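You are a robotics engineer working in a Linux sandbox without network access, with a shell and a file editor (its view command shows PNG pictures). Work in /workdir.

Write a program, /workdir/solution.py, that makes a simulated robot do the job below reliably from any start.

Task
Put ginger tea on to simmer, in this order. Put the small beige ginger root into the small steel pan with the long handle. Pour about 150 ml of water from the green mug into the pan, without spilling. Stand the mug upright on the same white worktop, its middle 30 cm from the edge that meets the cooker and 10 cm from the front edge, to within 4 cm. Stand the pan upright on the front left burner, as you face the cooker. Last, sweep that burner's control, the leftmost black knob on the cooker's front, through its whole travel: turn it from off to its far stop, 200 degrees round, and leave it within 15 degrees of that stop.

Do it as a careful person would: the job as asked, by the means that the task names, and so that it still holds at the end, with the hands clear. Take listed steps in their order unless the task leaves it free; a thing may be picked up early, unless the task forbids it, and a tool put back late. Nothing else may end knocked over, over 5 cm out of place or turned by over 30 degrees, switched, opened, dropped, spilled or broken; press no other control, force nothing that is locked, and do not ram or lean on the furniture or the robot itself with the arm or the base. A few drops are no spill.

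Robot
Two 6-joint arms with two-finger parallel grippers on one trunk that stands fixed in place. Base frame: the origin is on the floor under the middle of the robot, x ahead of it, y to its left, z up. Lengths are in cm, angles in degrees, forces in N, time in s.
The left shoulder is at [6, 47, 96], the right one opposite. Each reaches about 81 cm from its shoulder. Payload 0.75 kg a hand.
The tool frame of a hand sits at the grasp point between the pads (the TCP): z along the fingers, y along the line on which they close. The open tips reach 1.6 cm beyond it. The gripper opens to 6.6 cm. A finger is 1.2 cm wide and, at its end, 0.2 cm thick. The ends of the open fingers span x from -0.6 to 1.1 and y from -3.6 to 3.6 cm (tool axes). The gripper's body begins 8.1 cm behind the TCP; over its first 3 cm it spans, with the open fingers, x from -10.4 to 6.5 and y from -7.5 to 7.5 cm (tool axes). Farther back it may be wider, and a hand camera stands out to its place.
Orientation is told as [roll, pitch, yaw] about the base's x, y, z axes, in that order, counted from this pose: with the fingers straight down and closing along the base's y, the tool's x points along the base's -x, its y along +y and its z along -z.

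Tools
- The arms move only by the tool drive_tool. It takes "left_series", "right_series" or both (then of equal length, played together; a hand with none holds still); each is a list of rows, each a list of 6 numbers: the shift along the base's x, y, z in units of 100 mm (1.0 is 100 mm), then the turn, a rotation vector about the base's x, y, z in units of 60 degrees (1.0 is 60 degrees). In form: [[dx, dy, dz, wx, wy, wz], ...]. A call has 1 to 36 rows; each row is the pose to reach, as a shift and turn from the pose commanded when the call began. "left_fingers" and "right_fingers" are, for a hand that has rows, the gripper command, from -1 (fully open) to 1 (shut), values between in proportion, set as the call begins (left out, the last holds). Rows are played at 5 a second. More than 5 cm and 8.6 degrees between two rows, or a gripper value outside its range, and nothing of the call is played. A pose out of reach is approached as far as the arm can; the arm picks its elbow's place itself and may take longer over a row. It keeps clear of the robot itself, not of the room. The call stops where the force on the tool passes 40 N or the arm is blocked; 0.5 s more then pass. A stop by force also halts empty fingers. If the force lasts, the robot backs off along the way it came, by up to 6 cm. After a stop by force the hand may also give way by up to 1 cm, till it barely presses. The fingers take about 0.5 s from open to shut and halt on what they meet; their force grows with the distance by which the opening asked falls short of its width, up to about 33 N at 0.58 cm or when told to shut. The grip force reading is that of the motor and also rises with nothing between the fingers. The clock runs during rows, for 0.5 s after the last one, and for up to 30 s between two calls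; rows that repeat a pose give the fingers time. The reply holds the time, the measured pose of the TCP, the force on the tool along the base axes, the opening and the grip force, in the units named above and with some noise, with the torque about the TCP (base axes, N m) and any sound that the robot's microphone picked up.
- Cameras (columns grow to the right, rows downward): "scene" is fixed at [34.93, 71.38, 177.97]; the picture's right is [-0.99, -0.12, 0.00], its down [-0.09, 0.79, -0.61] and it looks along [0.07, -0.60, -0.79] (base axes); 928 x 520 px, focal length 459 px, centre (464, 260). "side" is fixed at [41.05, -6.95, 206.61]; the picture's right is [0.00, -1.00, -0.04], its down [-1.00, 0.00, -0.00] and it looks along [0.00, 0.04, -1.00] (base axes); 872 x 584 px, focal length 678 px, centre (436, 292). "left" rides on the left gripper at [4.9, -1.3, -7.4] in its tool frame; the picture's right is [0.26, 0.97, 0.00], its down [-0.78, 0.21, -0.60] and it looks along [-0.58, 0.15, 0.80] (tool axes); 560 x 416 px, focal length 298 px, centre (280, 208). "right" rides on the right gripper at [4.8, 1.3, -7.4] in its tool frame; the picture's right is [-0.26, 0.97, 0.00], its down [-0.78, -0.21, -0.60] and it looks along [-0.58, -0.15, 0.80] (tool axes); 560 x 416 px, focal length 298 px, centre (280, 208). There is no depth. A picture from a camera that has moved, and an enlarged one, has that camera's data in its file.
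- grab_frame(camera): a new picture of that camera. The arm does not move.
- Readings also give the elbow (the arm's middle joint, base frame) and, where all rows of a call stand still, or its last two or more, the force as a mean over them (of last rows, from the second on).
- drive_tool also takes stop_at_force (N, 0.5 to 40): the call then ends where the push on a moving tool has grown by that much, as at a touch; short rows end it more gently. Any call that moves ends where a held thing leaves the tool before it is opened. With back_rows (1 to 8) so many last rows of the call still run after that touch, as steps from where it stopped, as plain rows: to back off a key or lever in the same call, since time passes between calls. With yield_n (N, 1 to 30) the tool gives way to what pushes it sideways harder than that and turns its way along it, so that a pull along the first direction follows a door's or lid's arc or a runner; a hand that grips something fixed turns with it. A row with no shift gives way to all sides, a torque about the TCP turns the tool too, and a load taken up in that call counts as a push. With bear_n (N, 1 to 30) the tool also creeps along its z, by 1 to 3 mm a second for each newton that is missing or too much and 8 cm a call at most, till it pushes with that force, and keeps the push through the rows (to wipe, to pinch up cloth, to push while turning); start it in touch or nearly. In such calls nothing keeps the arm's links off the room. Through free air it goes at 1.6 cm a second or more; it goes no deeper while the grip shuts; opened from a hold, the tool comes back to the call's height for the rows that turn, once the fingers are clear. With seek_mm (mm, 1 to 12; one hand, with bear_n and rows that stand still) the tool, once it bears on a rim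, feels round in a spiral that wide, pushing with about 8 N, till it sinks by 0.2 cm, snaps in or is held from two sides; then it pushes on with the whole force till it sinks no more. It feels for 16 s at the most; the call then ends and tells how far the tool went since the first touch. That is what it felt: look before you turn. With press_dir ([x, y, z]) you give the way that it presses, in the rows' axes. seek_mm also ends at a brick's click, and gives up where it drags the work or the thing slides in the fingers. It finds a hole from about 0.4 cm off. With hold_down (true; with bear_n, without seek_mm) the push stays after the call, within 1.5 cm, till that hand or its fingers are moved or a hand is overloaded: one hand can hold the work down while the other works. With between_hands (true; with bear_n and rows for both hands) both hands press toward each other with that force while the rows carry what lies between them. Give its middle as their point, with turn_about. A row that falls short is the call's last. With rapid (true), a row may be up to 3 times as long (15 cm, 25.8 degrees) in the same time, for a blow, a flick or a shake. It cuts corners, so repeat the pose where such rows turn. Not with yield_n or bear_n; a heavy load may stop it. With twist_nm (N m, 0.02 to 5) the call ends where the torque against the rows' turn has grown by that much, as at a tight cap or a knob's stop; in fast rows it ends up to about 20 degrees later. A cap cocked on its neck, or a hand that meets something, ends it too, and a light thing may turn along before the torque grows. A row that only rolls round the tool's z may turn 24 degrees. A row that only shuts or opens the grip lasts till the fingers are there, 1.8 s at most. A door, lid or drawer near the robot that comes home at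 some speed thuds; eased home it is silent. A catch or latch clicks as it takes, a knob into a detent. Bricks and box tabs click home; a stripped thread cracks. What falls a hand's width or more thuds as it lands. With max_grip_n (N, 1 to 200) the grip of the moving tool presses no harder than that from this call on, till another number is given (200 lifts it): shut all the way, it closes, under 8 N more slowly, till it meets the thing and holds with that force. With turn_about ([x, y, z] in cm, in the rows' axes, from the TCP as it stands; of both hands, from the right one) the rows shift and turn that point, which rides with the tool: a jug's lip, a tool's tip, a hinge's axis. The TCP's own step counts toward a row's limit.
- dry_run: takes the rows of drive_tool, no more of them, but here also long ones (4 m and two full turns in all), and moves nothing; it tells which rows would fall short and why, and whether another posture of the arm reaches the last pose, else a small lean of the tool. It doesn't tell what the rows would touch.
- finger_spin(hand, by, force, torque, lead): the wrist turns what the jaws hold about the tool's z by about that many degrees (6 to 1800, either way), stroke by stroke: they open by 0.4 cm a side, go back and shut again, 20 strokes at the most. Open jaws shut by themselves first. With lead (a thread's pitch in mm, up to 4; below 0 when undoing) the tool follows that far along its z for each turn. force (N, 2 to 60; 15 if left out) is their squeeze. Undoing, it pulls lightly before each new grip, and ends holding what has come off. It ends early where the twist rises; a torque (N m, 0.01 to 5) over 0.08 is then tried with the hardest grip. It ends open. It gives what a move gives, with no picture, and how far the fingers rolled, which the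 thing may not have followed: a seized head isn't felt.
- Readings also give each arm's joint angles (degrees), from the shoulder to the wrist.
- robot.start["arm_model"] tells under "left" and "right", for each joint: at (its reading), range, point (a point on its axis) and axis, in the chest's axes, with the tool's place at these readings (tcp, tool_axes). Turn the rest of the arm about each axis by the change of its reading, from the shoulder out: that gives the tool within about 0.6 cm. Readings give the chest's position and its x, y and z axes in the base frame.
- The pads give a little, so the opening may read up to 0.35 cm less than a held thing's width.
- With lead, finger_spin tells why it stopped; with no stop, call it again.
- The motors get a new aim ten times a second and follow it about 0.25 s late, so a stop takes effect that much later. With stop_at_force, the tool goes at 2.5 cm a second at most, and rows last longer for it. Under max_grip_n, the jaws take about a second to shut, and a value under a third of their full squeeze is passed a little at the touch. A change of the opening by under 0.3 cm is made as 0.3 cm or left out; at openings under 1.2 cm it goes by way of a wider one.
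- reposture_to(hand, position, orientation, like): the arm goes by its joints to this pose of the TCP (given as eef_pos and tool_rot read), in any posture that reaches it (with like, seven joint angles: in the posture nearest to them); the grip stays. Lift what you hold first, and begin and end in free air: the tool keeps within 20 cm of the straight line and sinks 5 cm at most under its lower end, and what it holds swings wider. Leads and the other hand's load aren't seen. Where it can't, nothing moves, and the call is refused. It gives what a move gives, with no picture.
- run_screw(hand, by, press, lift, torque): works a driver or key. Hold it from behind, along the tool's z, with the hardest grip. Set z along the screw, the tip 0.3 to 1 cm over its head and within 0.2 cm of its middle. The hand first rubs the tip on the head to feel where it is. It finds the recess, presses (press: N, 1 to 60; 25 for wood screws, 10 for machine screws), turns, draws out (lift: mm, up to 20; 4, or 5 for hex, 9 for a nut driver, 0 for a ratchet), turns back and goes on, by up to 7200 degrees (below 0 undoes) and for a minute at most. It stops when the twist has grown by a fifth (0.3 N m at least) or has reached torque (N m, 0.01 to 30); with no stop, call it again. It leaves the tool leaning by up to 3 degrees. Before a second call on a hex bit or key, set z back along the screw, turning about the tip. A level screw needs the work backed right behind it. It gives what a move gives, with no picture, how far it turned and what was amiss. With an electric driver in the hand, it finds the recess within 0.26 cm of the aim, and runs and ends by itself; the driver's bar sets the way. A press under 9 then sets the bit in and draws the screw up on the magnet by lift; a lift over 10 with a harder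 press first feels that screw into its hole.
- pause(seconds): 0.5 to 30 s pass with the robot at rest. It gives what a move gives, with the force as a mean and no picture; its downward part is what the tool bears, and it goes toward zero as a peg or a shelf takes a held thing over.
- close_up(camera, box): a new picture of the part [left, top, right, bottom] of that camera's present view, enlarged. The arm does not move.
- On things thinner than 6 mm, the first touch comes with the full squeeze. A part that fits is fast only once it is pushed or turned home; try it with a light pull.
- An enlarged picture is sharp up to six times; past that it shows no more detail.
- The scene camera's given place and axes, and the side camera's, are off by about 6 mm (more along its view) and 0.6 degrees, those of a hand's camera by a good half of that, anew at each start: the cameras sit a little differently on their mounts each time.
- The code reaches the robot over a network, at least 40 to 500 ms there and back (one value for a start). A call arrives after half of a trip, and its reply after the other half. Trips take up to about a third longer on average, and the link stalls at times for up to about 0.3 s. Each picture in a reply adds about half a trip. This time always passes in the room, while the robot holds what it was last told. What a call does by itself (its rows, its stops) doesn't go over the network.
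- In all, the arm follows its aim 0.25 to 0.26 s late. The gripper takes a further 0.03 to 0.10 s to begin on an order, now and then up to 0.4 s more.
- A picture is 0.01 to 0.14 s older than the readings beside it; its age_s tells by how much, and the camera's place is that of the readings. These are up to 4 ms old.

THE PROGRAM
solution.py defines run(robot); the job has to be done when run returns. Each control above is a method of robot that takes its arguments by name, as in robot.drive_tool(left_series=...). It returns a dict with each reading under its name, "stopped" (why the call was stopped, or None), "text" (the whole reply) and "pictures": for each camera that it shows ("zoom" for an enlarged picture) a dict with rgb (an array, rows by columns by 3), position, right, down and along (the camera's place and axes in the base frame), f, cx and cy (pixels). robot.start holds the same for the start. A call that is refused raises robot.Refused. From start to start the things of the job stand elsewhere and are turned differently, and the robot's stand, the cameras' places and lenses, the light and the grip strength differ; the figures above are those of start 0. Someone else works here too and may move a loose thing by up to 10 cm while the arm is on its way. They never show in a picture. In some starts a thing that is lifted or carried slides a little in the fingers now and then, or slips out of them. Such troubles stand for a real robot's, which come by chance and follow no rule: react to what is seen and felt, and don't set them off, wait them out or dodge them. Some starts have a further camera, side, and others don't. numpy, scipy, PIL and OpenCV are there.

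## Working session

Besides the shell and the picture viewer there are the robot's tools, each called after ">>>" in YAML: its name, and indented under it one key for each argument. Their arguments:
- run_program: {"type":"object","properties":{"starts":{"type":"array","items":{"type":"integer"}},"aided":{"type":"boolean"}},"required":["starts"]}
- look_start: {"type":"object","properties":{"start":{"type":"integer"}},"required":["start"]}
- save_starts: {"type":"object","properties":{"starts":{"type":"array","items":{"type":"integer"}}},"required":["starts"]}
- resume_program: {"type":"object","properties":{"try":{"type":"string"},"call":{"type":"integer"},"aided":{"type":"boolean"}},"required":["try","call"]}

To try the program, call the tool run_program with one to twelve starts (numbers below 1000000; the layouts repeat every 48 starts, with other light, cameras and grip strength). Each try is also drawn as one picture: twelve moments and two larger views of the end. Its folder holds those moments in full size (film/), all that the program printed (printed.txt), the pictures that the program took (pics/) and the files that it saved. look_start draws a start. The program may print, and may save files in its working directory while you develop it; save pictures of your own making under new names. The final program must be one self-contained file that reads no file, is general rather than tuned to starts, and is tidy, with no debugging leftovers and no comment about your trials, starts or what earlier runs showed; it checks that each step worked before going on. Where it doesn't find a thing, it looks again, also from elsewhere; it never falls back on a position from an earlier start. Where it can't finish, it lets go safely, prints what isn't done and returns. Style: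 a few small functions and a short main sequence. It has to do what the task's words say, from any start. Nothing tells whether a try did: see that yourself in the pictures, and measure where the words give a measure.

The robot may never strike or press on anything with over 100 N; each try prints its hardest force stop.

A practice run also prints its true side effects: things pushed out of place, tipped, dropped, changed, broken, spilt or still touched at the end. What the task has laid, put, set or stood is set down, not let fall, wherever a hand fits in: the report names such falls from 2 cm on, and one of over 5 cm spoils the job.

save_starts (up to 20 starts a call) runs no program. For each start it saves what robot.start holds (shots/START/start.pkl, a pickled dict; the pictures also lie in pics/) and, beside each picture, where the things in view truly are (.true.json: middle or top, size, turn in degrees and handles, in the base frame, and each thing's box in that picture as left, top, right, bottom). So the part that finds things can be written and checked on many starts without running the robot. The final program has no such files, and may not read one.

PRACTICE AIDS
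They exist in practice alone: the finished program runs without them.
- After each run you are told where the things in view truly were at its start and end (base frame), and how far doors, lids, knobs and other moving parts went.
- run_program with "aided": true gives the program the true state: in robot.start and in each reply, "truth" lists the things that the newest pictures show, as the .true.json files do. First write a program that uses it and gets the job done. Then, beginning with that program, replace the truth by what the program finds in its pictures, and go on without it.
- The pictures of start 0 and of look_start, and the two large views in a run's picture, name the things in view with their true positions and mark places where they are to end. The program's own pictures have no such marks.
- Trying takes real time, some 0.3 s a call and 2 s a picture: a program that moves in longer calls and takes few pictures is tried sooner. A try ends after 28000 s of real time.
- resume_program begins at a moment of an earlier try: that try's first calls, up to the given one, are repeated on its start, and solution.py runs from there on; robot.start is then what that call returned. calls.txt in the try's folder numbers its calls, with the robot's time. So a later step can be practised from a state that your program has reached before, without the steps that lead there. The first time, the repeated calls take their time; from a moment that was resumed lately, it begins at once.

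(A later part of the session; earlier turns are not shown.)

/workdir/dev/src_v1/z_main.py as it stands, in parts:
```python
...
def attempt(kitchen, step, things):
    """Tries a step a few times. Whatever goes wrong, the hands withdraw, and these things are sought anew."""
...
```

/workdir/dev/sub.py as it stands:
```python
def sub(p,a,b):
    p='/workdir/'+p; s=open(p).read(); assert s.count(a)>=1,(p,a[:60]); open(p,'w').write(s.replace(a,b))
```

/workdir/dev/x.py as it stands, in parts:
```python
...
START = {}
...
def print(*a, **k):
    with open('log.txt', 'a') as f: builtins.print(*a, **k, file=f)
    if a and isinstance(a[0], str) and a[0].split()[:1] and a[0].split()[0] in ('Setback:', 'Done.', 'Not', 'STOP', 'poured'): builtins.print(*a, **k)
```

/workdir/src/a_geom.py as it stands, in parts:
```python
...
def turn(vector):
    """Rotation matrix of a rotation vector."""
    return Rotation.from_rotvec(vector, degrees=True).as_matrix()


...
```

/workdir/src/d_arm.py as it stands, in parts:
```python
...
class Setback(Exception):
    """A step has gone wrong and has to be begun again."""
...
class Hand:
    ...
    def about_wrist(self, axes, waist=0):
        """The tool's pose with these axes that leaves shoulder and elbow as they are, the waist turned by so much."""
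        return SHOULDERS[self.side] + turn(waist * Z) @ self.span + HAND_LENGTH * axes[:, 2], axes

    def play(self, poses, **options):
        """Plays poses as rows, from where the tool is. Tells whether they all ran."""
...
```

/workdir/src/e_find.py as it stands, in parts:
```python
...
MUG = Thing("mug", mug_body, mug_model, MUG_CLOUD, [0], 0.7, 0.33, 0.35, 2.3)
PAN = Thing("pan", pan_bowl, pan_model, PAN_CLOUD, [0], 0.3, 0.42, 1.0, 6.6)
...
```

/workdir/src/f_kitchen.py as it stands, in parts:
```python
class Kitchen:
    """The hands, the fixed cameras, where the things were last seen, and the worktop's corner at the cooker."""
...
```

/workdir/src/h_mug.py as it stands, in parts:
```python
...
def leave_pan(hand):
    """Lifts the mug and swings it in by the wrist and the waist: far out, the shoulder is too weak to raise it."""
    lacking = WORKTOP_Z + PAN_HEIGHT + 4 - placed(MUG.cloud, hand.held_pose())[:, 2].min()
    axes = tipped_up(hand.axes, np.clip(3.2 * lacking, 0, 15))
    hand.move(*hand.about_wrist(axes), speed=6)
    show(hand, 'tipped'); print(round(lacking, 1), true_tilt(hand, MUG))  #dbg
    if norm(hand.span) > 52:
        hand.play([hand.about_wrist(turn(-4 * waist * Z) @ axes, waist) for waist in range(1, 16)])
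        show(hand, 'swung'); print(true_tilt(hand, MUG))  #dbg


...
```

>>> run_program:
  starts: [144,166,0,150,2,6]
  aided: true

```text
start 144: the program ran to its end; ended at 434 s after 255 calls; force stops 0; side effects: ginger root was let fall 4 cm into its place; picture: runs/080_start144/film.png
truly, at the start (base frame, cm): ginger root middle [43.6, 0.8, 92.4], turned -80.0 degrees; milk pan middle [61.9, 1.8, 96.3], turned -125.0 degrees; mug middle [48.5, 12.9, 96.1], turned 150.0 degrees; left worktop top [54.0, 23.0, 91.4], turned -90.0 degrees; front left ring top [56.5, -26.5, 94.6], turned -90.0 degrees; front left knob middle [36.8, -22.9, 85.3], turned to 0.0 degrees (shut 0.0, open 200.0); back left knob middle [36.8, -34.0, 85.3], turned to 0.0 degrees (shut 0.0, open 200.0); burner cap middle [56.5, -26.5, 92.7], turned -90.0 degrees
truly, at the end (base frame, cm): ginger root middle [60.0, -28.9, 96.1], turned -57.0 degrees; milk pan middle [52.1, -32.7, 99.5], turned -132.0 degrees; mug middle [49.8, 20.8, 96.1], turned 162.0 degrees; left worktop top [54.0, 23.0, 91.4], turned -90.0 degrees; front left ring top [56.5, -26.5, 94.6], turned -90.0 degrees; front left knob middle [36.8, -22.9, 85.3], turned to 200.0 degrees (shut 0.0, open 200.0); back right knob middle [36.8, -60.0, 85.3], turned to 0.0 degrees (shut 0.0, open 200.0); back left knob middle [36.8, -34.0, 85.3], turned to 0.0 degrees (shut 0.0, open 200.0); front right knob middle [36.8, -71.1, 85.3], turned to 0.0 degrees (shut 0.0, open 200.0); burner cap middle [56.5, -67.5, 92.7], turned -90.0 degrees; burner cap middle [56.5, -26.5, 92.7], turned -90.0 degrees
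truly, parts that move: front left knob turns from 0 (shut) to 200 (open) degrees: 0 at the start, 0 to 200 on the way, 200 at the end; back left knob turns from 0 (shut) to 200 (open) degrees: 0 at the start, 0 to 0 on the way, 0 at the end; back right knob turns from 0 (shut) to 200 (open) degrees: 0 at the start, 0 to 0 on the way, 0 at the end; front right knob turns from 0 (shut) to 200 (open) degrees: 0 at the start, 0 to 0 on the way, 0 at the end; utensil drawer slides from 0 (shut) to 400 (open) mm: 0 at the start, 0 to 0 on the way, 0 at the end; oven door turns from 0 (shut) to 88 (open) degrees: -0 at the start, -0 to -0 on the way, -0 at the end
poured 144.31691252428124
Done.

start 166: the program ran to its end; ended at 415 s after 235 calls; force stops 0; side effects: ginger root was let fall 3 cm into its place; picture: runs/080_start166/film.png
truly, at the start (base frame, cm): ginger root middle [43.7, 1.2, 92.4], turned -77.0 degrees; milk pan middle [61.9, 1.9, 96.3], turned -125.0 degrees; mug middle [48.4, 12.9, 96.1], turned 150.0 degrees; left worktop top [54.0, 23.0, 91.4], turned -90.0 degrees; front left ring top [56.5, -26.5, 94.6], turned -90.0 degrees; front left knob middle [36.8, -22.9, 85.3], turned to 0.0 degrees (shut 0.0, open 200.0); back right knob middle [36.8, -60.0, 85.3], turned to 0.0 degrees (shut 0.0, open 200.0); back left knob middle [36.8, -34.0, 85.3], turned to 0.0 degrees (shut 0.0, open 200.0); front right knob middle [36.8, -71.1, 85.3], turned to 0.0 degrees (shut 0.0, open 200.0); burner cap middle [56.5, -67.5, 92.7], turned -90.0 degrees; burner cap middle [56.5, -26.5, 92.7], turned -90.0 degrees
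truly, at the end (base frame, cm): ginger root middle [56.7, -28.2, 96.1], turned -42.0 degrees; milk pan middle [51.6, -33.3, 99.5], turned -132.0 degrees; mug middle [50.5, 21.6, 96.1], turned 154.0 degrees; left worktop top [54.0, 23.0, 91.4], turned -90.0 degrees; front left ring top [56.5, -26.5, 94.6], turned -90.0 degrees; front left knob middle [36.8, -22.9, 85.3], turned to 200.0 degrees (shut 0.0, open 200.0); back right knob middle [36.8, -60.0, 85.3], turned to 0.0 degrees (shut 0.0, open 200.0); back left knob middle [36.8, -34.0, 85.3], turned to 0.0 degrees (shut 0.0, open 200.0); front right knob middle [36.8, -71.1, 85.3], turned to 0.0 degrees (shut 0.0, open 200.0); burner cap middle [56.5, -67.5, 92.7], turned -90.0 degrees; burner cap middle [56.5, -26.5, 92.7], turned -90.0 degrees
truly, parts that move: front left knob turns from 0 (shut) to 200 (open) degrees: 0 at the start, 0 to 200 on the way, 200 at the end; back right knob turns from 0 (shut) to 200 (open) degrees: 0 at the start, 0 to 0 on the way, 0 at the end; back left knob turns from 0 (shut) to 200 (open) degrees: 0 at the start, 0 to 0 on the way, 0 at the end; front right knob turns from 0 (shut) to 200 (open) degrees: 0 at the start, 0 to 0 on the way, 0 at the end; utensil drawer slides from 0 (shut) to 400 (open) mm: 0 at the start, 0 to 0 on the way, 0 at the end; oven door turns from 0 (shut) to 88 (open) degrees: -0 at the start, -0 to -0 on the way, -0 at the end
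poured 150.0895890252525
Done.

start 0: the program ran to its end; ended at 475 s after 248 calls; force stops 0; side effects: ginger root was let fall 3 cm into its place; picture: runs/080_start0/film.png
truly, at the start (base frame, cm): ginger root middle [43.6, 0.8, 92.4], turned -80.0 degrees; milk pan middle [61.9, 1.9, 96.3], turned -125.0 degrees; mug middle [48.4, 12.9, 96.1], turned 150.0 degrees; left worktop top [54.0, 23.0, 91.4], turned -90.0 degrees; front left ring top [56.5, -26.5, 94.6], turned -90.0 degrees; front left knob middle [36.8, -22.9, 85.3], turned to 0.0 degrees (shut 0.0, open 200.0); back right knob middle [36.8, -60.0, 85.3], turned to 0.0 degrees (shut 0.0, open 200.0); back left knob middle [36.8, -34.0, 85.3], turned to 0.0 degrees (shut 0.0, open 200.0); front right knob middle [36.8, -71.1, 85.3], turned to 0.0 degrees (shut 0.0, open 200.0); burner cap middle [56.5, -67.5, 92.7], turned -90.0 degrees; burner cap middle [56.5, -26.5, 92.7], turned -90.0 degrees
truly, at the end (base frame, cm): ginger root middle [56.4, -24.7, 96.2], turned -30.0 degrees; milk pan middle [51.6, -31.4, 99.5], turned -124.0 degrees; mug middle [50.5, 22.2, 96.1], turned 148.0 degrees; left worktop top [54.0, 23.0, 91.4], turned -90.0 degrees; front left ring top [56.5, -26.5, 94.6], turned -90.0 degrees; front left knob middle [36.8, -22.9, 85.3], turned to 199.7 degrees (shut 0.0, open 200.0); back right knob middle [36.8, -60.0, 85.3], turned to 0.0 degrees (shut 0.0, open 200.0); back left knob middle [36.8, -34.0, 85.3], turned to 0.0 degrees (shut 0.0, open 200.0); front right knob middle [36.8, -71.1, 85.3], turned to 0.0 degrees (shut 0.0, open 200.0); burner cap middle [56.5, -67.5, 92.7], turned -90.0 degrees; burner cap middle [56.5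, -26.5, 92.7], turned -90.0 degrees
truly, parts that move: front left knob turns from 0 (shut) to 200 (open) degrees: 0 at the start, 0 to 200 on the way, 199.7 at the end; back right knob turns from 0 (shut) to 200 (open) degrees: 0 at the start, 0 to 0 on the way, 0 at the end; back left knob turns from 0 (shut) to 200 (open) degrees: 0 at the start, 0 to 0 on the way, 0 at the end; front right knob turns from 0 (shut) to 200 (open) degrees: 0 at the start, 0 to 0 on the way, 0 at the end; utensil drawer slides from 0 (shut) to 400 (open) mm: 0 at the start, 0 to 0 on the way, 0 at the end; oven door turns from 0 (shut) to 88 (open) degrees: -0 at the start, -0 to -0 on the way, -0 at the end
poured 162.59705477735687
STOP stopped in row 3 (right hand): the held thing left the tool; the commanded 
Done.

start 150: the program ran to its end; ended at 353 s after 235 calls; force stops 0; side effects: ginger root was let fall 2 cm into its place; picture: runs/080_start150/film.png
truly, at the start (base frame, cm): ginger root middle [34.6, -10.2, 92.4], turned 92.0 degrees; milk pan middle [51.9, -8.1, 96.3], turned -125.0 degrees; mug middle [38.4, 2.9, 96.1], turned 150.0 degrees; left worktop top [44.0, 13.0, 91.4], turned -90.0 degrees; front left ring top [46.5, -36.5, 94.6], turned -90.0 degrees; front left knob middle [26.8, -32.9, 85.3], turned to 0.0 degrees (shut 0.0, open 200.0); burner cap middle [46.5, -36.5, 92.7], turned -90.0 degrees; pink gerbera middle [71.2, -11.4, 115.6], turned -90.0 degrees; back left knob middle [26.8, -44.0, 85.3], turned to 0.0 degrees (shut 0.0, open 200.0); pink gerbera middle [71.4, -6.2, 115.3], turned -90.0 degrees
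truly, at the end (base frame, cm): ginger root middle [45.4, -37.1, 96.1], turned 127.0 degrees; milk pan middle [41.4, -43.5, 99.5], turned -124.0 degrees; mug middle [40.5, 11.3, 96.1], turned 158.0 degrees; left worktop top [44.0, 13.0, 91.4], turned -90.0 degrees; front left ring top [46.5, -36.5, 94.6], turned -90.0 degrees; front left knob middle [26.8, -32.9, 85.3], turned to 198.1 degrees (shut 0.0, open 200.0); back left knob middle [26.8, -44.0, 85.3], turned to 0.0 degrees (shut 0.0, open 200.0); burner cap middle [46.5, -36.5, 92.7], turned -90.0 degrees; left hob grate middle [58.2, -39.3, 92.7], turned -90.0 degrees; back right knob middle [26.8, -70.0, 85.3], turned to 0.0 degrees (shut 0.0, open 200.0); burner cap middle [46.5, -77.5, 92.7], turned -90.0 degrees
truly, parts that move: front left knob turns from 0 (shut) to 200 (open) degrees: 0 at the start, 0 to 198.1 on the way, 198.1 at the end; back left knob turns from 0 (shut) to 200 (open) degrees: 0 at the start, 0 to 0 on the way, 0 at the end; back right knob turns from 0 (shut) to 200 (open) degrees: 0 at the start, 0 to 0 on the way, 0 at the end; utensil drawer slides from 0 (shut) to 400 (open) mm: 0 at the start, 0 to 0 on the way, 0 at the end; front right knob turns from 0 (shut) to 200 (open) degrees: 0 at the start, 0 to 0 on the way, 0 at the end; oven door turns from 0 (shut) to 88 (open) degrees: -0 at the start, -0 to -0 on the way, -0 at the end
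poured 143.35479977411936
Done.

start 2: the program ran to its end; ended at 535 s after 374 calls; force stops 0; side effects: none; picture: runs/080_start2/film.png
truly, at the start (base frame, cm): ginger root middle [38.5, -6.6, 92.4], turned 97.0 degrees; milk pan middle [56.9, -3.2, 96.3], turned -125.0 degrees; mug middle [43.5, 7.9, 96.1], turned 150.0 degrees; left worktop top [49.0, 18.0, 91.4], turned -90.0 degrees; front left ring top [51.5, -31.5, 94.6], turned -90.0 degrees; front left knob middle [31.8, -27.9, 85.3], turned to 0.0 degrees (shut 0.0, open 200.0); burner cap middle [51.5, -31.5, 92.7], turned -90.0 degrees; back left knob middle [31.8, -39.0, 85.3], turned to 0.0 degrees (shut 0.0, open 200.0)
truly, at the end (base frame, cm): ginger root middle [47.3, -34.0, 96.1], turned 140.0 degrees; milk pan middle [46.4, -37.3, 99.5], turned -117.0 degrees; mug middle [45.7, 16.0, 96.1], turned 157.0 degrees; left worktop top [49.0, 18.0, 91.4], turned -90.0 degrees; front left ring top [51.5, -31.5, 94.6], turned -90.0 degrees; front left knob middle [31.8, -27.9, 85.3], turned to 200.0 degrees (shut 0.0, open 200.0); back left knob middle [31.8, -39.0, 85.3], turned to 0.0 degrees (shut 0.0, open 200.0); back right knob middle [31.8, -65.0, 85.3], turned to 0.0 degrees (shut 0.0, open 200.0); burner cap middle [51.5, -31.5, 92.8], turned -90.0 degrees; burner cap middle [51.5, -72.5, 92.7], turned -90.0 degrees; front right knob middle [31.8, -76.1, 85.3], turned to 0.0 degrees (shut 0.0, open 200.0); left hob grate middle [63.1, -34.4, 92.7], turned -90.0 degrees
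truly, parts that move: front left knob turns from 0 (shut) to 200 (open) degrees: 0 at the start, 0 to 200 on the way, 200 at the end; back left knob turns from 0 (shut) to 200 (open) degrees: 0 at the start, 0 to 0 on the way, 0 at the end; back right knob turns from 0 (shut) to 200 (open) degrees: 0 at the start, 0 to 0 on the way, 0 at the end; front right knob turns from 0 (shut) to 200 (open) degrees: 0 at the start, 0 to 0 on the way, 0 at the end; utensil drawer slides from 0 (shut) to 400 (open) mm: 0 at the start, 0 to 0 on the way, 0 at the end; oven door turns from 0 (shut) to 88 (open) degrees: -0 at the start, -0 to -0 on the way, -0 at the end
poured 150.08958902525254
Setback: the pan doesn't stand on the burner's middle
STOP stopped in row 2 (right hand): the held thing left the tool; the commanded 
Done.

start 6: the program ran to its end; ended at 452 s after 272 calls; force stops 0; side effects: none; picture: runs/080_start6/film.png
truly, at the start (base frame, cm): ginger root middle [34.6, -10.2, 92.4], turned 92.0 degrees; milk pan middle [51.9, -8.2, 96.3], turned -125.0 degrees; mug middle [38.4, 2.9, 96.1], turned 150.0 degrees; left worktop top [44.0, 13.0, 91.4], turned -90.0 degrees; front left ring top [46.5, -36.5, 94.6], turned -90.0 degrees; front left knob middle [26.8, -32.9, 85.3], turned to 0.0 degrees (shut 0.0, open 200.0); burner cap middle [46.5, -36.5, 92.7], turned -90.0 degrees; pink gerbera middle [71.2, -11.4, 115.6], turned -90.0 degrees; back left knob middle [26.8, -44.0, 85.3], turned to 0.0 degrees (shut 0.0, open 200.0)
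truly, at the end (base frame, cm): ginger root middle [50.6, -35.7, 96.1], turned 100.0 degrees; milk pan middle [42.7, -42.3, 99.5], turned -124.0 degrees; mug middle [40.7, 13.9, 96.1], turned 122.0 degrees; left worktop top [44.0, 13.0, 91.4], turned -90.0 degrees; front left ring top [46.5, -36.5, 94.6], turned -90.0 degrees; front left knob middle [26.8, -32.9, 85.3], turned to 200.0 degrees (shut 0.0, open 200.0); back left knob middle [26.8, -44.0, 85.3], turned to 0.0 degrees (shut 0.0, open 200.0); burner cap middle [46.5, -36.5, 92.7], turned -90.0 degrees; left hob grate middle [58.1, -39.4, 92.7], turned -90.0 degrees; back right knob middle [26.8, -70.0, 85.3], turned to 0.0 degrees (shut 0.0, open 200.0); burner cap middle [46.5, -77.5, 92.7], turned -90.0 degrees
truly, parts that move: front left knob turns from 0 (shut) to 200 (open) degrees: 0 at the start, 0 to 200 on the way, 200 at the end; back left knob turns from 0 (shut) to 200 (open) degrees: 0 at the start, 0 to 0 on the way, 0 at the end; back right knob turns from 0 (shut) to 200 (open) degrees: 0 at the start, 0 to 0 on the way, 0 at the end; utensil drawer slides from 0 (shut) to 400 (open) mm: 0 at the start, 0 to 0 on the way, 0 at the end; front right knob turns from 0 (shut) to 200 (open) degrees: 0 at the start, 0 to 0 on the way, 0 at the end; oven door turns from 0 (shut) to 88 (open) degrees: -0 at the start, -0 to -0 on the way, -0 at the end
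poured 145.27902527444314
Done.
```

```bash
cd /workdir; for s in 144 166 0 150 2 6; do echo == $s; grep -A1 -E "^(back|tipped|swung|carried|STOP|SHORT|aimed)" runs/080_start$s/log.txt | cut -c1-170 | head -24; done
```

```text
== 144
aimed 71.2
back t 163.3 l [ 61.58   1.14 111.6 ] [-103.1  -75.5   41.9] F [  3.  -1. -13.] w 0.54 21.0 q [ 32.  41.   0.  57. 110.  31. -97.] 
handle 0.1 0.7 watch 0.68 tilt 35.2 slid [ 1.  3. -0.] pan [-0.2 -0.1 -0.4] ('true', 33, 101.0) err [-0.1  0.  -0.1] edge [ 1.3 -2.9  9.9]
tipped t 167.3 l [ 61.61   1.35 113.79] [-119.5  -73.6   58.1] F [ 4. -3. -9.] w 0.54 20.9 q [  32.   41.    0.   56.  117.   32. -103.] 
1.4 ('true', 35, 102.6)
swung t 171.4 l [ 47.34  15.62 115.73] [-128.9  -70.2    6.7] F [28. -9. -3.] w 0.54 21.1 q [ 16.  39.   0.  59. 101. 106. -79.] 
('true', 41, 103.5)
carried t 174.3 l [ 44.91  21.65 116.35] [130.2 -69.1 120.3] F [22. -4. -5.] w 0.54 20.9 q [   9.   25.    0.   83.   99.  106. -121.] 
over [ 0.1  -0.05  2.  ] [ 2.6 -0.3  2.6]
== 166
aimed 71.2
back t 165.4 l [ 60.34   1.3  112.16] [-104.3  -74.1   38.8] F [  4.  -2. -12.] w 0.4 32.8 q [ 31.  40.   0.  58. 108.  36. -94.] 
handle 0.2 0.71 watch 0.62 tilt 37.1 slid [ 5. 11. -5.] pan [-0.2 -0.  -0.6] ('true', 35, 101.9) err [-0.   0.  -0.5] edge [ 0.3 -3.3 10.1]
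tipped t 170.4 l [ 60.22   1.34 114.28] [-118.   -73.4   51.9] F [ 5. -2. -8.] w 0.4 33.4 q [ 31.  40.   0.  57. 113.  37. -98.] 
1.1 ('true', 35, 103.5)
swung t 174.6 l [ 46.18  15.97 116.09] [-125.7  -69.4   -0.5] F [ -5.   1. -11.] w 0.4 32.6 q [ 16.  39.   0.  58. 100. 109. -76.] 
('true', 40, 104.6)
carried t 177.7 l [ 45.01  21.01 116.35] [129.5 -68.4 118.4] F [24. -4. -5.] w 0.4 33.2 q [  10.   27.    0.   79.  100.  107. -120.] 
over [ 0.14 -0.1   1.99] [ 4.  -0.3  2.9]
== 0
aimed 70.6
back t 166.0 l [ 61.61   0.59 111.6 ] [-107.8  -72.2   46.5] F [  1.   1. -12.] w 0.54 32.9 q [ 32.  42.   0.  56. 115.  31. -99.] 
handle 0.1 0.63 watch 0.67 tilt 35.3 slid [0. 3. 3.] pan [-0.1  0.  -0.5] ('true', 35, 100.9) err [ 0.  -0.  -0.4] edge [ 1.6 -3.1  9.8]
tipped t 171.2 l [ 61.63   0.85 113.57] [-119.6  -70.3   58.2] F [ 5. -4. -9.] w 0.54 33.0 q [  32.   42.    0.   56.  122.   32. -104.] 
1.4 ('true', 37, 102.3)
swung t 175.7 l [ 47.62  15.54 115.91] [-129.3  -66.6    7.1] F [29. -8. -4.] w 0.54 32.7 q [ 16.  40.   0.  59. 103. 106. -77.] 
('true', 43, 103.5)
carried t 179.0 l [ 45.05  22.1  116.52] [134.1 -69.4 116.6] F [22. -5. -4.] w 0.54 32.7 q [   8.   25.    0.   83.  100.  106. -120.] 
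over [ 0.05 -0.    1.44] [ 3.1 -0.3  1.9]
--
STOP stopped in row 3 (right hand): the held thing left the tool; the commanded 
turned 42 3.87 [-2.17 -0.28  0.74] [-2.8  4.   3.8]
== 150
aimed 68.4
back t 132.6 l [ 51.06  -6.67 111.26] [-106.2  -74.6   36. ] F [  4.  -1. -14.] w 0.57 32.7 q [  42.   36.    0.   67.  121.   32. -108.] 
handle 0.1 0.75 watch 0.54 tilt 34.6 slid [ 1.  1. -2.] pan [-0.2 -0.1 -0.4] ('true', 34, 100.0) err [-0.1 -0.   0. ] edge [ 1.2 -2.8  9.1]
tipped t 136.8 l [ 51.12  -6.52 113.9 ] [-123.7  -72.3   53. ] F [  1.   0. -10.] w 0.57 33.0 q [  43.   36.    0.   66.  128.   34. -114.] 
1.6 ('true', 36, 101.9)
swung t 140.5 l [ 39.45   9.7  115.82] [-130.7  -68.2   -0.4] F [ 23. -13.  -5.] w 0.57 32.8 q [ 26.  34.   0.  69. 101. 106. -83.] 
('true', 44, 102.4)
carried t 143.1 l [ 36.48  12.28 116.35] [136.1 -69.8 114.3] F [18. -7. -7.] w 0.53 32.7 q [  24.   15.    0.   98.  104.   93. -128.] 
over [-0.05 -0.08  1.8 ] [2.7 1.1 2.4]
== 2
aimed 68.6
back t 137.7 l [ 56.3   -3.25 111.83] [-108.4  -73.1   40.4] F [  1.   0. -13.] w 0.52 26.0 q [  37.   40.    0.   61.  116.   34. -101.] 
handle 0.1 0.66 watch 0.63 tilt 35.4 slid [ 0.  0. -1.] pan [-0.1 -0.1 -0.5] ('true', 36, 100.5) err [-0.2 -0.  -0.5] edge [ 1.3 -3.2  9.2]
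tipped t 142.1 l [ 56.43  -3.15 113.73] [-119.6  -71.9   51.8] F [ -3.   1. -10.] w 0.52 25.9 q [  37.   39.    0.   60.  120.   35. -104.] 
1.1 ('true', 38, 101.8)
swung t 145.8 l [ 43.29  12.28 115.96] [-128.5  -67.9   -0.7] F [ 25. -12.  -4.] w 0.52 25.8 q [ 21.  38.   0.  62. 101. 107. -78.] 
('true', 45, 103.0)
carried t 148.5 l [ 40.78  17.03 116.41] [135.6 -69.3 113.1] F [20. -5. -6.] w 0.52 25.9 q [  16.   20.    0.   90.  101.  102. -124.] 
over [0.01 0.02 1.47] [ 3.1 -0.9  2.3]
--
STOP stopped in row 2 (right hand): the held thing left the tool; the commanded 
turned 42 3.86 [-2.05 -0.34  0.42] [-6.   3.4  1.9]
== 6
aimed 69.9
back t 153.5 l [ 51.53  -7.12 111.68] [-104.6  -75.3   33.8] F [  3.  -2. -13.] w 0.56 23.5 q [  42.   38.    0.   63.  116.   32. -104.] 
handle 0.0 0.77 watch 0.56 tilt 32.3 slid [-0. -1.  1.] pan [-0.2 -0.1 -0.6] ('true', 32, 100.9) err [ 0.2 -0.2  0.1] edge [ 1.6 -2.2 10.3]
tipped t 157.7 l [ 51.55  -7.11 113.14] [-114.8  -74.2   44.2] F [ 1.  0. -9.] w 0.53 23.7 q [  42.   38.    0.   63.  120.   32. -107.] 
0.9 ('true', 32, 101.9)
swung t 161.9 l [ 39.84   9.66 115.28] [-125.3  -70.5   -6. ] F [ 23. -13.  -6.] w 0.53 24.1 q [ 26.  35.   0.  66.  98. 106. -82.] 
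('true', 40, 102.5)
carried t 165.0 l [ 36.14  12.55 115.81] [135.2 -69.2 115.5] F [18. -8. -7.] w 0.53 23.9 q [  24.   15.    0.  100.  104.   94. -130.] 
over [-0.02 -0.07  1.49] [-3.1  1.   1.5]
```

View /workdir/runs/080_start144/film.png

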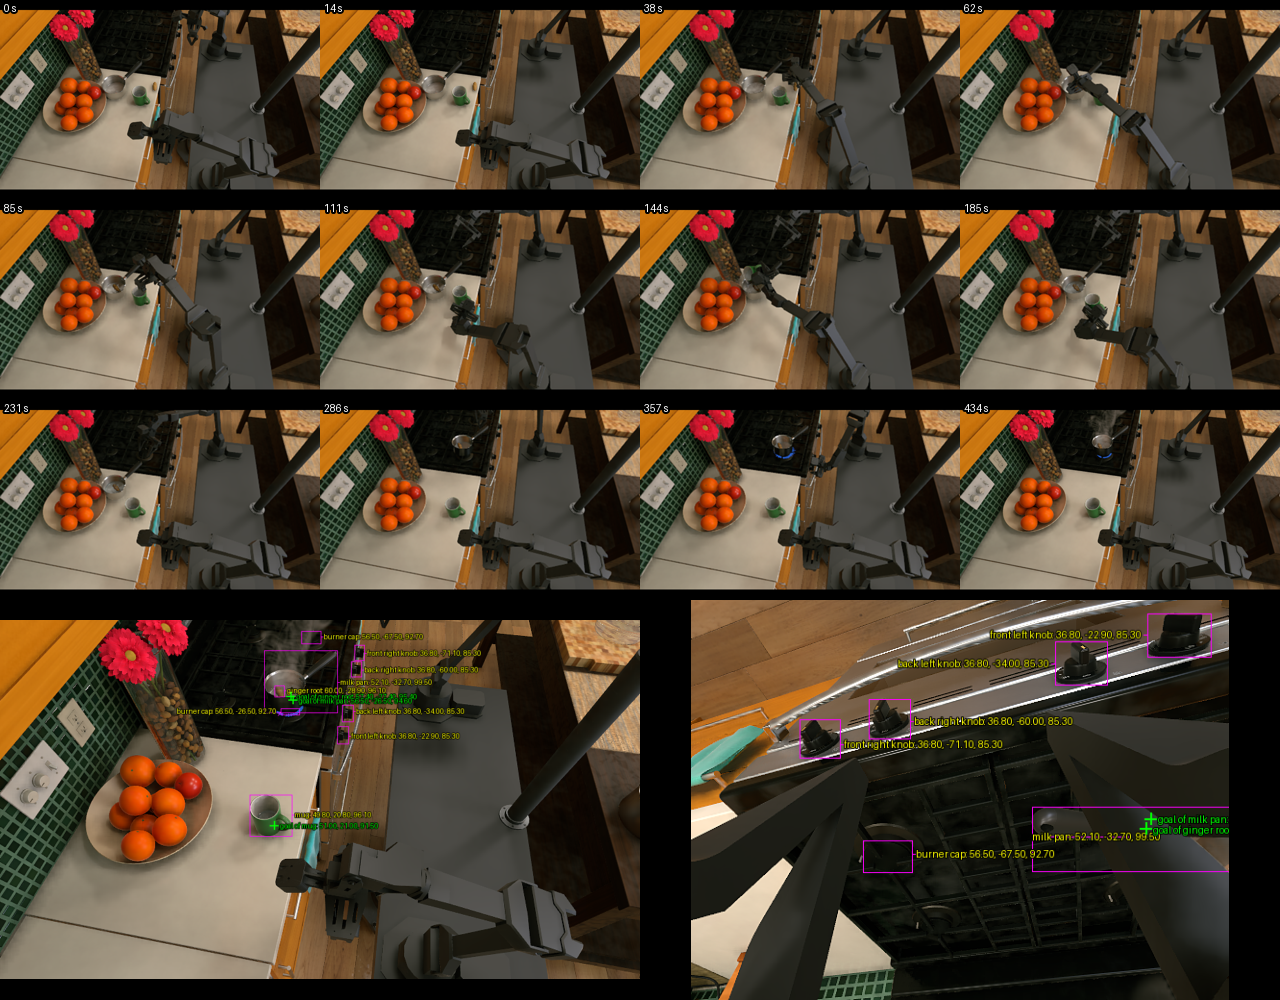

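```bash
cd /workdir/dev; cat > ed.py <<'EOF'
from sub import sub
sub('src/h_mug.py','''        hand.play([hand.about_wrist(turn(-4 * waist * Z) @ axes, waist) for waist in range(1, 16)])''',
'''        hand.play([hand.about_wrist(turn(-4 * step * Z) @ axes @ turn(step * Z), step) for step in range(1, 16)])''')
EOF
python3 ed.py; cat > e36.py <<'EOF'

_tip = tip_mug
_n = [0]
def tip_mug(hand, pan, goal, step):
    _n[0] += 1
    if _n[0] == 1:
        raise Setback("deliberate abort")
    _tip(hand, pan, goal, step)

def run(robot):
    START.update(robot.start)
    kitchen = Kitchen(robot)
    attempt(kitchen, Kitchen.survey, ())
    builtins.print(attempt(kitchen, add_water, (MUG, PAN)))
EOF
cd ..; dev/mk.sh src/z_main.py dev/e36.py; cat src/f_kitchen.py src/g_ginger.py src/i_pan.py src/k_knob.py src/e_find.py
```

```text
built


class Kitchen:
    """The hands, the fixed cameras, where the things were last seen, and the worktop's corner at the cooker."""

    def __init__(self, robot):
        readings = dict(robot.start)
        self.left, self.right = Hand(robot, "left", readings), Hand(robot, "right", readings)
        self.cameras = [name for name in ("scene", "side") if name in robot.start["pictures"]]
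        self.corner = self.burner = None
        self.poses = {}
        self.water_to_keep = None

    def fixed_views(self, place, radius):
        """Each fixed camera's enlarged picture of what lies round a place."""
        for camera in self.cameras:
            whole = View(self.left.call("grab_frame", camera=camera)["pictures"][camera])
            view = View(self.left.call("close_up", camera=camera, box=whole.box(place, radius))["pictures"]["zoom"])
            view.rotate(squaring_turn(whole, 0.5), view.eye)
            yield view

    def hand_views(self, places):
        """Pictures from the left hand, which looks at each of these places in turn."""
        for place in places:
            self.left.hover(place, 26, 75)
            yield self.left.look()

    def find(self, view, thing, near, reach, near_by=False):
        """The pose of a thing on the worktop, within reach (x, y) of a pose, or None.

        The right hand sees the pan at a flat angle, where the arm's error in height matters much.
        """
        shifts = grid((*reach, 3 * (near_by and thing is PAN)), (1.15 * thing.margin, 1.15 * thing.margin, 1))
        x, y, _ = (near[:3] + shifts - self.corner).T
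        shifts = shifts[(x > 0) & (y > 0) & (x < (37 if thing.name == "pan" else 27))]
        return find(view.without_cooker(self.corner) if thing is PAN else view, thing, near, shifts, near_by)

    def park(self):
        self.right.park()
        self.left.park()

    def survey(self):
        """Finds the worktop's corner, which counts once a near look shows it where another picture did."""
        self.park()
        ahead = np.array([48.0, 8, WORKTOP_Z])
        spots = [ahead + [-8, y, 0] for y in (-5, -17, 7)]
        for guess in map(find_corner, chain(self.fixed_views(ahead, 50), self.hand_views(spots))):
            if guess is not None:
                self.corner = find_corner(next(self.hand_views([guess + [4, 8, 0]])))
                print('corner', [(p[:2], round(float(s), 2)) for n, p, s in LOG[-2:]], turn_of(self.left.skew))  #dbg
                if self.corner is not None and norm(self.corner - guess) < 4:
                    return self.locate(GINGER, MUG, PAN)
        raise Setback("the worktop's corner wasn't found")

    def locate(self, *things):
        """Seeks things all over the worktop, from one viewpoint after another."""
        self.park()
        middle = np.r_[self.corner + [18, 22, 0], 0]
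        spots = [self.corner + [x, y, 0] for x, y in ((12, 20), (22, 12), (12, 35))]
        for view in chain(self.fixed_views(middle[:3], 30), self.hand_views(spots)):
            found = {thing.name: self.find(view, thing, middle, (18, 22)) for thing in things}
            print('locate', [(n, p[:4], round(float(s), 2)) for n, p, s in LOG[-len(things):]])  #dbg
            self.poses.update({name: pose for name, pose in found.items() if pose is not None})
            things = [thing for thing in things if found[thing.name] is None]
            if not things:
                return
        raise Setback(f"the {things[0].name} wasn't found")

    def inspect(self, hand, thing, go_and_look):
        """Takes a near look at a thing, following it if it has been moved. Gives its pose and the view."""
        for _ in range(5):
            expected = self.poses[thing.name]
            view = go_and_look(expected)
            seen = self.find(view, thing, expected, (11, 11), near_by=True)
            print('inspect', LOG[-1][0], LOG[-1][1][:4], round(LOG[-1][2], 2), turn_of(hand.skew))  #dbg
            if seen is None and hand.load:
                break
            if seen is None:
                self.locate(PAN if thing is BOWL else thing)
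            elif norm(seen[:2] - expected[:2]) > 3:
                self.poses[thing.name] = np.r_[seen[:2], expected[2], seen[3:]]
            else:
                self.poses[thing.name] = seen
                return seen, view
        raise Setback(f"the {thing.name} doesn't show from near by")

    def look_down(self, hand, thing, spot, distance, dip, aside=0.12):
        """Inspects a thing from above, aiming at a spot given in its own frame."""
        def go_and_look(pose):
            hand.hover(placed(spot, pose), distance, dip, aside)
            return hand.hide_load(hand.look())
        return self.inspect(hand, thing, go_and_look)

    def overlook_pan(self):
        def go_and_look(pose):
            self.right.overlook(pose[:3] + 12 * Z, 34)
            return self.right.look()
        self.inspect(self.right, PAN, go_and_look)

    def obstacles(self, *things):
        return cKDTree(np.vstack([placed(thing.cloud, self.poses[thing.name]) for thing in things]))


# ---------------------------------------------------------------- the ginger

def ginger_grip(ginger, axes):
    """The tool's place with the fingertips beside the root, a little past its middle, just short of the worktop."""
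    tips = ginger[:3] + 1.4 * heading(bearing(-axes[:, 0])) + (0.45 + 2.3 * abs(axes[2, 1]) - 0.6 * axes[2, 0]) * Z
    return tips - 1.6 * axes[:, 2] * [0.5, 0.5, 1]


def ginger_approach(side, ginger, obstacles):
    """Tool axes that come at the root steeply and lengthwise, as far as reach and its neighbours allow."""
    toward = bearing(ginger[:3] - SHOULDERS[side])
    along = toward + (ginger[3] - toward + 90) % 180 - 90
    cloud = hand_cloud(4.8)
    options = []
    for askew, dip, bank in product(range(-24, 25, 8), range(45, 95, 7), (-12, 0, 12)):
        axes = turn(heading(along + askew) * bank) @ aim(along + askew, dip)
        way = [ginger_grip(ginger, axes) - back * axes[:, 2] for back in (0, 4, 8)]
        if in_reach(side, way[0], axes):
            room = min(clearance(place + cloud @ axes.T, obstacles) for place in way)
            options.append((room - (askew / 30) ** 2 - abs(bank) / 40 - abs(dip - 78) / 80, axes))
    if not options:
        raise Setback("the ginger is out of reach")
    return max(options, key=lambda option: option[0])[1]


def take_ginger(kitchen):
    hand = kitchen.left
    ginger, _ = kitchen.look_down(hand, GINGER, Z, 12, 80)
    axes = ginger_approach(hand.side, ginger, kitchen.obstacles(MUG, PAN))
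    hand.move(ginger_grip(ginger, axes) - 10 * axes[:, 2], axes)
    hand.move(ginger_grip(ginger, axes) - 4 * axes[:, 2], axes, within=0.4)
    view = hand.look()
    ginger = search(view, ginger_model, ginger, grid((2, 2, 0), 0.3), [0], 0.4)
    ginger, score = fit([view], ginger_model, ginger, [2, 2, 1, 10, 0, 0], 0.6)
    print('near', ginger[:4], round(score, 2), turn_of(hand.skew))  #dbg
    if score < 0.35:
        raise Setback("the ginger isn't before the fingers")
    place = ginger_grip(ginger, axes)
    hand.move(place + 1.5 * Z, axes, speed=5, within=0.35, left_fingers=-0.45)
    hand.move(place, axes, speed=3, within=0.5)
    print('at ginger', hand.place - place, hand.reading('wrist_force'), axes[2])  #dbg
    hand.fingers(3.4)
    hand.touch(-Z, 3, 3)
    print('touched', hand.place - place, hand.reading('wrist_force'))  #dbg
    hand.grasp(GINGER, ginger, 20)
    print('gripped', hand.place - place, hand.opening)  #dbg
    if hand.opening > 3.3:
        hand.let_go(5 * Z)
        raise Setback("the fingers have caught more than the ginger")
    del kitchen.poses["ginger"]
    hand.move(hand.place - 6 * axes[:, 2], speed=6)


def release_pose(hand, pan):
    """The tool's lowest pose over the pan's middle: the hand's camera stays above the rim, the root above the floor."""
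    course = bearing(pan[:3] - SHOULDERS[hand.side])
    root = hand.hold[0] + GINGER_CLOUD @ hand.hold[1].T

    def lowest(dip):
        axes = aim(course, dip)
        return pan[:3] + max(PAN_HEIGHT + 0.2 - CAMERA_PLACE @ axes[2], 0.3 - (root @ axes[2]).min()) * Z, axes
    return first_in_reach(hand.side, map(lowest, range(68, 30, -1)))


def ginger_in_pan(kitchen):
    """Whether a patch much yellower than the steel shows in the pan's opening."""
    pan, view = kitchen.look_down(kitchen.left, BOWL, 3 * Z, 21, 70)
    opening = np.zeros_like(view.hidden)
    cv2.fillConvexPoly(opening, view.project(placed(tube(6.3, PAN_HEIGHT, PAN_HEIGHT), pan)).astype(np.int32), 1)
    red, _, blue = cv2.GaussianBlur(view.rgb, (0, 0), 1)[(opening > 0) & (view.hidden == 0)].T
    yellow = (red - blue) / (red + 10)
    print('ginger area', (yellow > np.median(yellow) + 0.28).sum() / view.scale(pan[:3]) ** 2)  #dbg
    return (yellow > np.median(yellow) + 0.28).sum() > 3 * view.scale(pan[:3]) ** 2


def put_ginger(kitchen):
    hand = kitchen.left
    if "ginger" not in kitchen.poses:
        if ginger_in_pan(kitchen):
            return
        kitchen.locate(GINGER)
    take_ginger(kitchen)
    pan, _ = kitchen.look_down(hand, BOWL, 4 * Z, 19, 70, aside=0.75)
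    place, axes = release_pose(hand, pan)
    hand.move(np.r_[place[:2], pan[2] + 14], axes, within=0.6)
    hand.move(place + 2.5 * Z, axes, speed=6, within=0.4)
    hand.move(place, axes, speed=3)
    print('release', place - pan[:3], hand.place - place, 'dip', round(angle_between(Z, axes[:, 2]) - 90))  #dbg
    hand.let_go(12 * Z)
    if not ginger_in_pan(kitchen):
        raise Setback("the ginger doesn't show in the pan")


# ---------------------------------------------------------------- the pan

def burner_views(hand, place):
    for distance, dip in ((24, 85), (17, 70), (30, 75)):
        hand.hover(place, distance, dip)
        yield hand.look()


def find_burner(kitchen):
    """The middle of the burner nearest to the worktop's corner, level with its grate."""
    near = np.r_[kitchen.corner + [15, -17, 0.2], 0, 0, 0]
    for view in burner_views(kitchen.right, near[:3] - 2 * X):
        ring = search(view, burner_model, near, grid((8, 8, 0), 0.25), [0], 0.35)
        print('burner', ring[:3] - kitchen.corner, contrast(view, burner_model, ring, np.zeros((1, 3)), 0.35), turn_of(kitchen.right.skew))  #dbg
        if contrast(view, burner_model, ring, np.zeros((1, 3)), 0.35)[0] > 0.55:
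            return np.r_[ring[:2], GRATE_Z]
    raise Setback("the burner wasn't found")


def pan_grip(pan, dip, back=0.0, above=0.0, roll=90):
    """One finger lies along the top of the handle and one under it, so that the pan can't swing down."""
    place = pan[:3] + (15.5 + back) * heading(pan[3]) + (7.3 + 0.24 * back + above) * Z
    return place, aim(pan[3] + 180, dip) @ turn(Z * roll)


def sight_handle(hand, pan):
    """The pan's pose by its handle, seen end on and from a little above, so that it shows against the worktop."""
    for back, above in ((9, 1.2), (10, 2.6), (9, 0)):
        hand.move(*pan_grip(pan, 27, back, above), speed=6, within=0.4)
        show(hand, 'near')  #dbg
        view = hand.look()
        spots = candidates(view, pan_handle_end_on, pan, grid((1.8, 1.8, 2.8), 0.3), [0], 0.2, 3)
        seen, score = best_fit(view, pan_handle_end_on, spots, [0.5, 0.5, 0.5, 0, 0, 0], 0.4)
        print('handle', seen[:3] - pan[:3], round(score, 2), turn_of(hand.skew))  #dbg
        if score > 0.24:
            return seen
    raise Setback("the pan's handle isn't before the fingers")


def take_pan(kitchen):
    """The hand dips more than the handle slopes, so that its body clears the cooker's grate."""
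    hand = kitchen.right

    def go_and_look(pan):
        hand.travel(*first_in_reach(hand.side, (pan_grip(pan, dip, 8.5, 7, roll=0) for dip in (50, 45, 40, 35, 30))))
        return hand.look()

    pan, _ = kitchen.inspect(hand, PAN, go_and_look)
    hand.move(*pan_grip(pan, 32, 11, 3), speed=14)
    seen = sight_handle(hand, pan)
    for back in (8, 2):
        hand.move(*pan_grip(seen, 27, back), speed=5, within=0.4)
    hand.move(*pan_grip(seen, 27), speed=3)
    print('at handle', hand.place - pan_grip(seen, 27)[0], hand.reading('wrist_force'))  #dbg
    hand.grasp(PAN, seen, 200)
    show(hand, 'grip'); print(true_tilt(hand, PAN))  #dbg
    return seen[:2] - pan[:2]


def lift_pan(kitchen):
    """A stretched arm can't lift the pan, so it slides it nearer first, short of the cooker."""
    hand, pan = kitchen.right, kitchen.poses["pan"]
    back = heading(pan[3])
    slide = min(norm(hand.span) - 46, (pan[1] - kitchen.corner[1] - PAN_RADIUS - 2) / max(-back[1], 0.1))
    if slide > 0:
        hand.move(hand.place + slide * back + Z, speed=4)
        hand.taken_at = hand.place, hand.axes
        kitchen.poses["pan"] = pan + np.r_[slide * back, 0, 0, 0]
    hand.move(hand.place + 6 * Z + 1.5 * back, speed=5, within=8)
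    hand.move(hand.place + 10 * Z + 3 * back, turn(np.cross(Z, back) * 12) @ hand.axes, speed=6, within=3)
    show(hand, 'lifted'); print(true_tilt(hand, PAN))  #dbg


def stand_pan(kitchen, shift):
    """The pan hangs a little nose down from the fingers; it comes level again as it is lowered."""
    hand, goal = kitchen.right, np.r_[kitchen.burner[:2] + shift, GRATE_Z, HANDLE_COURSE, 0, 0]
    hand.set_down(*pan_grip(goal, 15, above=0.4))
    print('down', true_tilt(hand, PAN))  #dbg
    kitchen.poses["pan"] = goal
    hand.let_go(-10 * hand.axes[:, 2])


def pan_on_cooker(kitchen):
    """Where the pan stands near the burner. Its black handle is lost against the cooker."""
    for view in burner_views(kitchen.right, kitchen.burner):
        pan = find(view, BOWL, np.r_[kitchen.burner, 0], grid((11, 11, 0), 0.35), near_by=True)
        print('off burner', LOG[-1][1][:3] - kitchen.burner, round(LOG[-1][2], 2))  #dbg
        if pan is not None:
            return pan[:3]
    kitchen.locate(PAN)
    raise Setback("the pan is still on the worktop")


def nudge_pan(kitchen, pan):
    """The shut fingers dip into the pan, well above the water, and draw it by its wall to the burner's middle."""
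    hand, way = kitchen.right, heading(bearing(kitchen.burner - pan))
    inside, middle = (np.r_[place[:2], pan[2] + PAN_HEIGHT - 0.9] for place in (pan, kitchen.burner))
    course = bearing(middle - SHOULDERS[hand.side])
    _, axes = first_in_reach(hand.side, ((middle + 5 * way, aim(course, dip)) for dip in range(75, 50, -5)))
    fingers = hand_cloud(0) @ axes.T
    end = middle + (PAN_RADIUS - (fingers[fingers[:, 2] < 1] @ way).max()) * way
    hand.travel(inside + 7 * Z, axes)
    hand.move(inside + 3 * Z, axes, speed=4, within=0.6, right_fingers=1)
    for place in (inside, end, middle + 2 * Z):
        hand.creep(place, axes)
    hand.move(middle + 10 * Z, axes, speed=8)
    hand.fingers(6.6)


def put_pan(kitchen):
    if kitchen.poses["pan"][1] > kitchen.corner[1]:
        kitchen.burner = find_burner(kitchen)
        shift = take_pan(kitchen)
        lift_pan(kitchen)
        stand_pan(kitchen, shift)
    for near_enough in (2.3, 2.8, 3.5):
        pan = pan_on_cooker(kitchen)
        if norm(pan[:2] - kitchen.burner[:2]) < near_enough:
            return
        nudge_pan(kitchen, pan)
    raise Setback("the pan doesn't stand on the burner's middle")


# ---------------------------------------------------------------- the knob

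def knob_grip(pivot, swing, back=0.0):
    """The tool's pose on the knob's base, swung about the knob's axis. It dips, to clear the robot's stand."""
    around = turn(-X * swing)
    return pivot + around @ [-2.35 - back, 0, 0.3], around @ aim(0, 47)


def read_knob(hand, pivot, swing, reach):
    """Where the knob near this place stands and how far it is turned."""
    for back, look_swing in ((2.4, swing), (3.6, swing + 12), (5, 10)):
        hand.move(*knob_grip(pivot, look_swing, back), within=0.5, **{f"{hand.side}_fingers": -0.8})
        view = hand.look()
        spots = candidates(view, dial_model, np.r_[pivot, 0, 0, -90], grid([reach] * 3, (0.7, 0.3, 0.3)), [0], 0.3, 3)
        dial, score = best_fit(view, dial_model, spots, [2, 2, 2, 0, 0, 0], 0.5)
        mark = search(view, mark_model, dial, grid((0, 0.16, 0.16), 0.05), range(-60, 300, 4), 0.08)
        mark, plain = fit([view], mark_model, mark, [0, 0.5, 0.5, 15, 0, 0], 0.12)
        print('knob', dial[:3] - pivot, round(score, 2), 'angle', round(mark[3], 1), round(plain, 2), true_knob(hand))  #dbg
        if min(score, plain) > 0.4:
            return dial[:3], mark[3]
    raise Setback("the knob doesn't show")


def stroke_start(side, pivot):
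    """The first swing about the knob's axis at which the wrist keeps away from the shoulder and from its stops."""
    def easy(swing):
        poses = [knob_grip(pivot, swing, back) for back in (0, 3.4)]
        return all(norm(span_of(side, *pose)) > 15 and 0 < postures(side, *pose)[0][6] < 160 for pose in poses)
    return next(filter(easy, range(-25, 10, 5)), 10)


def stroke_knob(hand, pivot, start, swing):
    """Turns the knob by its round base, with a grip so light that it slips at the stop."""
    hand.move(*knob_grip(pivot, start, 1.3), speed=4, within=0.3)
    hand.move(*knob_grip(pivot, start), speed=3)
    hand.touch(X, 3, 5)
    print('at', turn(X * start) @ (hand.place - pivot), hand.reading('wrist_force'))  #dbg
    hand.fingers(0, rows=8, max_grip_n=14)
    place, axes = hand.place, hand.axes
    swings = [*np.linspace(0, swing, int(swing / 4) + 2)[1:], swing]
    hand.play([(pivot + turn(-X * a) @ (place - pivot), turn(-X * a) @ axes) for a in swings])
    print('turned', round(swing), hand.opening, turn(X * (start + swing)) @ (hand.place - pivot), hand.reading('wrist_force'))  #dbg
    hand.fingers(6.0, rows=4)
    hand.move(hand.place - 3 * X, speed=8)


def turn_knob(kitchen):
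    hand = kitchen.right
    pivot = kitchen.corner + [-2.8, -14, -6]
    first = stroke_start(hand.side, pivot)
    hand.travel(*knob_grip(pivot, max(first, 0), 4.5))
    pivot, _ = read_knob(hand, pivot - 1.5 * X, max(first, 0), 3.5)
    aimed_at = 0
    for _ in range(16):
        pivot, angle = read_knob(hand, pivot, first, 1.5)
        if aimed_at > KNOB_TRAVEL + 8 and angle > KNOB_TRAVEL - 6:
            return hand.move(hand.place + 15 * Z)
        swing = np.clip(KNOB_TRAVEL + 12 - angle, 10, 42)
        stroke_knob(hand, pivot, first, swing)
        aimed_at = angle + swing
    raise Setback("the knob hasn't come to its far stop")


# ---------------------------------------------------------------- finding things

# `body` is the part of `model` that is sought first, turned by each of `yaws`, to within `margin`.
Thing = namedtuple("Thing", "name body model cloud yaws margin sure least_width free_width")
MUG = Thing("mug", mug_body, mug_model, MUG_CLOUD, [0], 0.7, 0.33, 0.35, 2.3)
PAN = Thing("pan", pan_bowl, pan_model, PAN_CLOUD, [0], 0.3, 0.42, 1.0, 6.6)
BOWL = PAN._replace(model=pan_bowl, sure=0.38)
GINGER = Thing("ginger", ginger_model, ginger_model, GINGER_CLOUD, range(0, 180, 15), 0.6, 0.45, 1.0, 4.2)


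def find(view, thing, near, shifts, near_by):
    """The pose of a thing that stands at one of these shifts from a pose, or None.

    From near by, its height is fitted too, and a fainter outline will do, the more so where it was expected.
    """
    spots = candidates(view, thing.body, np.r_[near[:4], 0, 0], shifts, thing.yaws, thing.margin, 6)
    if thing.model is not thing.body:
        around = grid((1.8 * thing.margin,) * 2 + (0,), 0.6 * thing.margin + 0.1)
        spots = [search(view, thing.model, spot, around, range(0, 360, 5), 0.38) for spot in spots]
    pose, score = best_fit(view, thing.model, spots, [2, 2, near_by, 15 * (thing is not BOWL), 0, 0], 0.6)
    pose[3] = wrap(pose[3])
    LOG.append((thing.name, pose, score))  #dbg
    share = 1 if not near_by else 0.75 if norm(pose[:2] - near[:2]) > 2 else 0.55
    return pose if score > share * thing.sure else None


def find_corner(view):
    pose = search(view, corner_model, np.r_[38, -5, WORKTOP_Z, 0, 0, 0], grid((20, 35, 0), 0.7), [0], 0.8)
    pose, score = fit([view], corner_model, pose, [2, 2, 0, 0, 0, 0])
    LOG.append(('corner', pose, score))  #dbg
    return pose[:3] if score > 0.5 else None
LOG = []  #dbg
```

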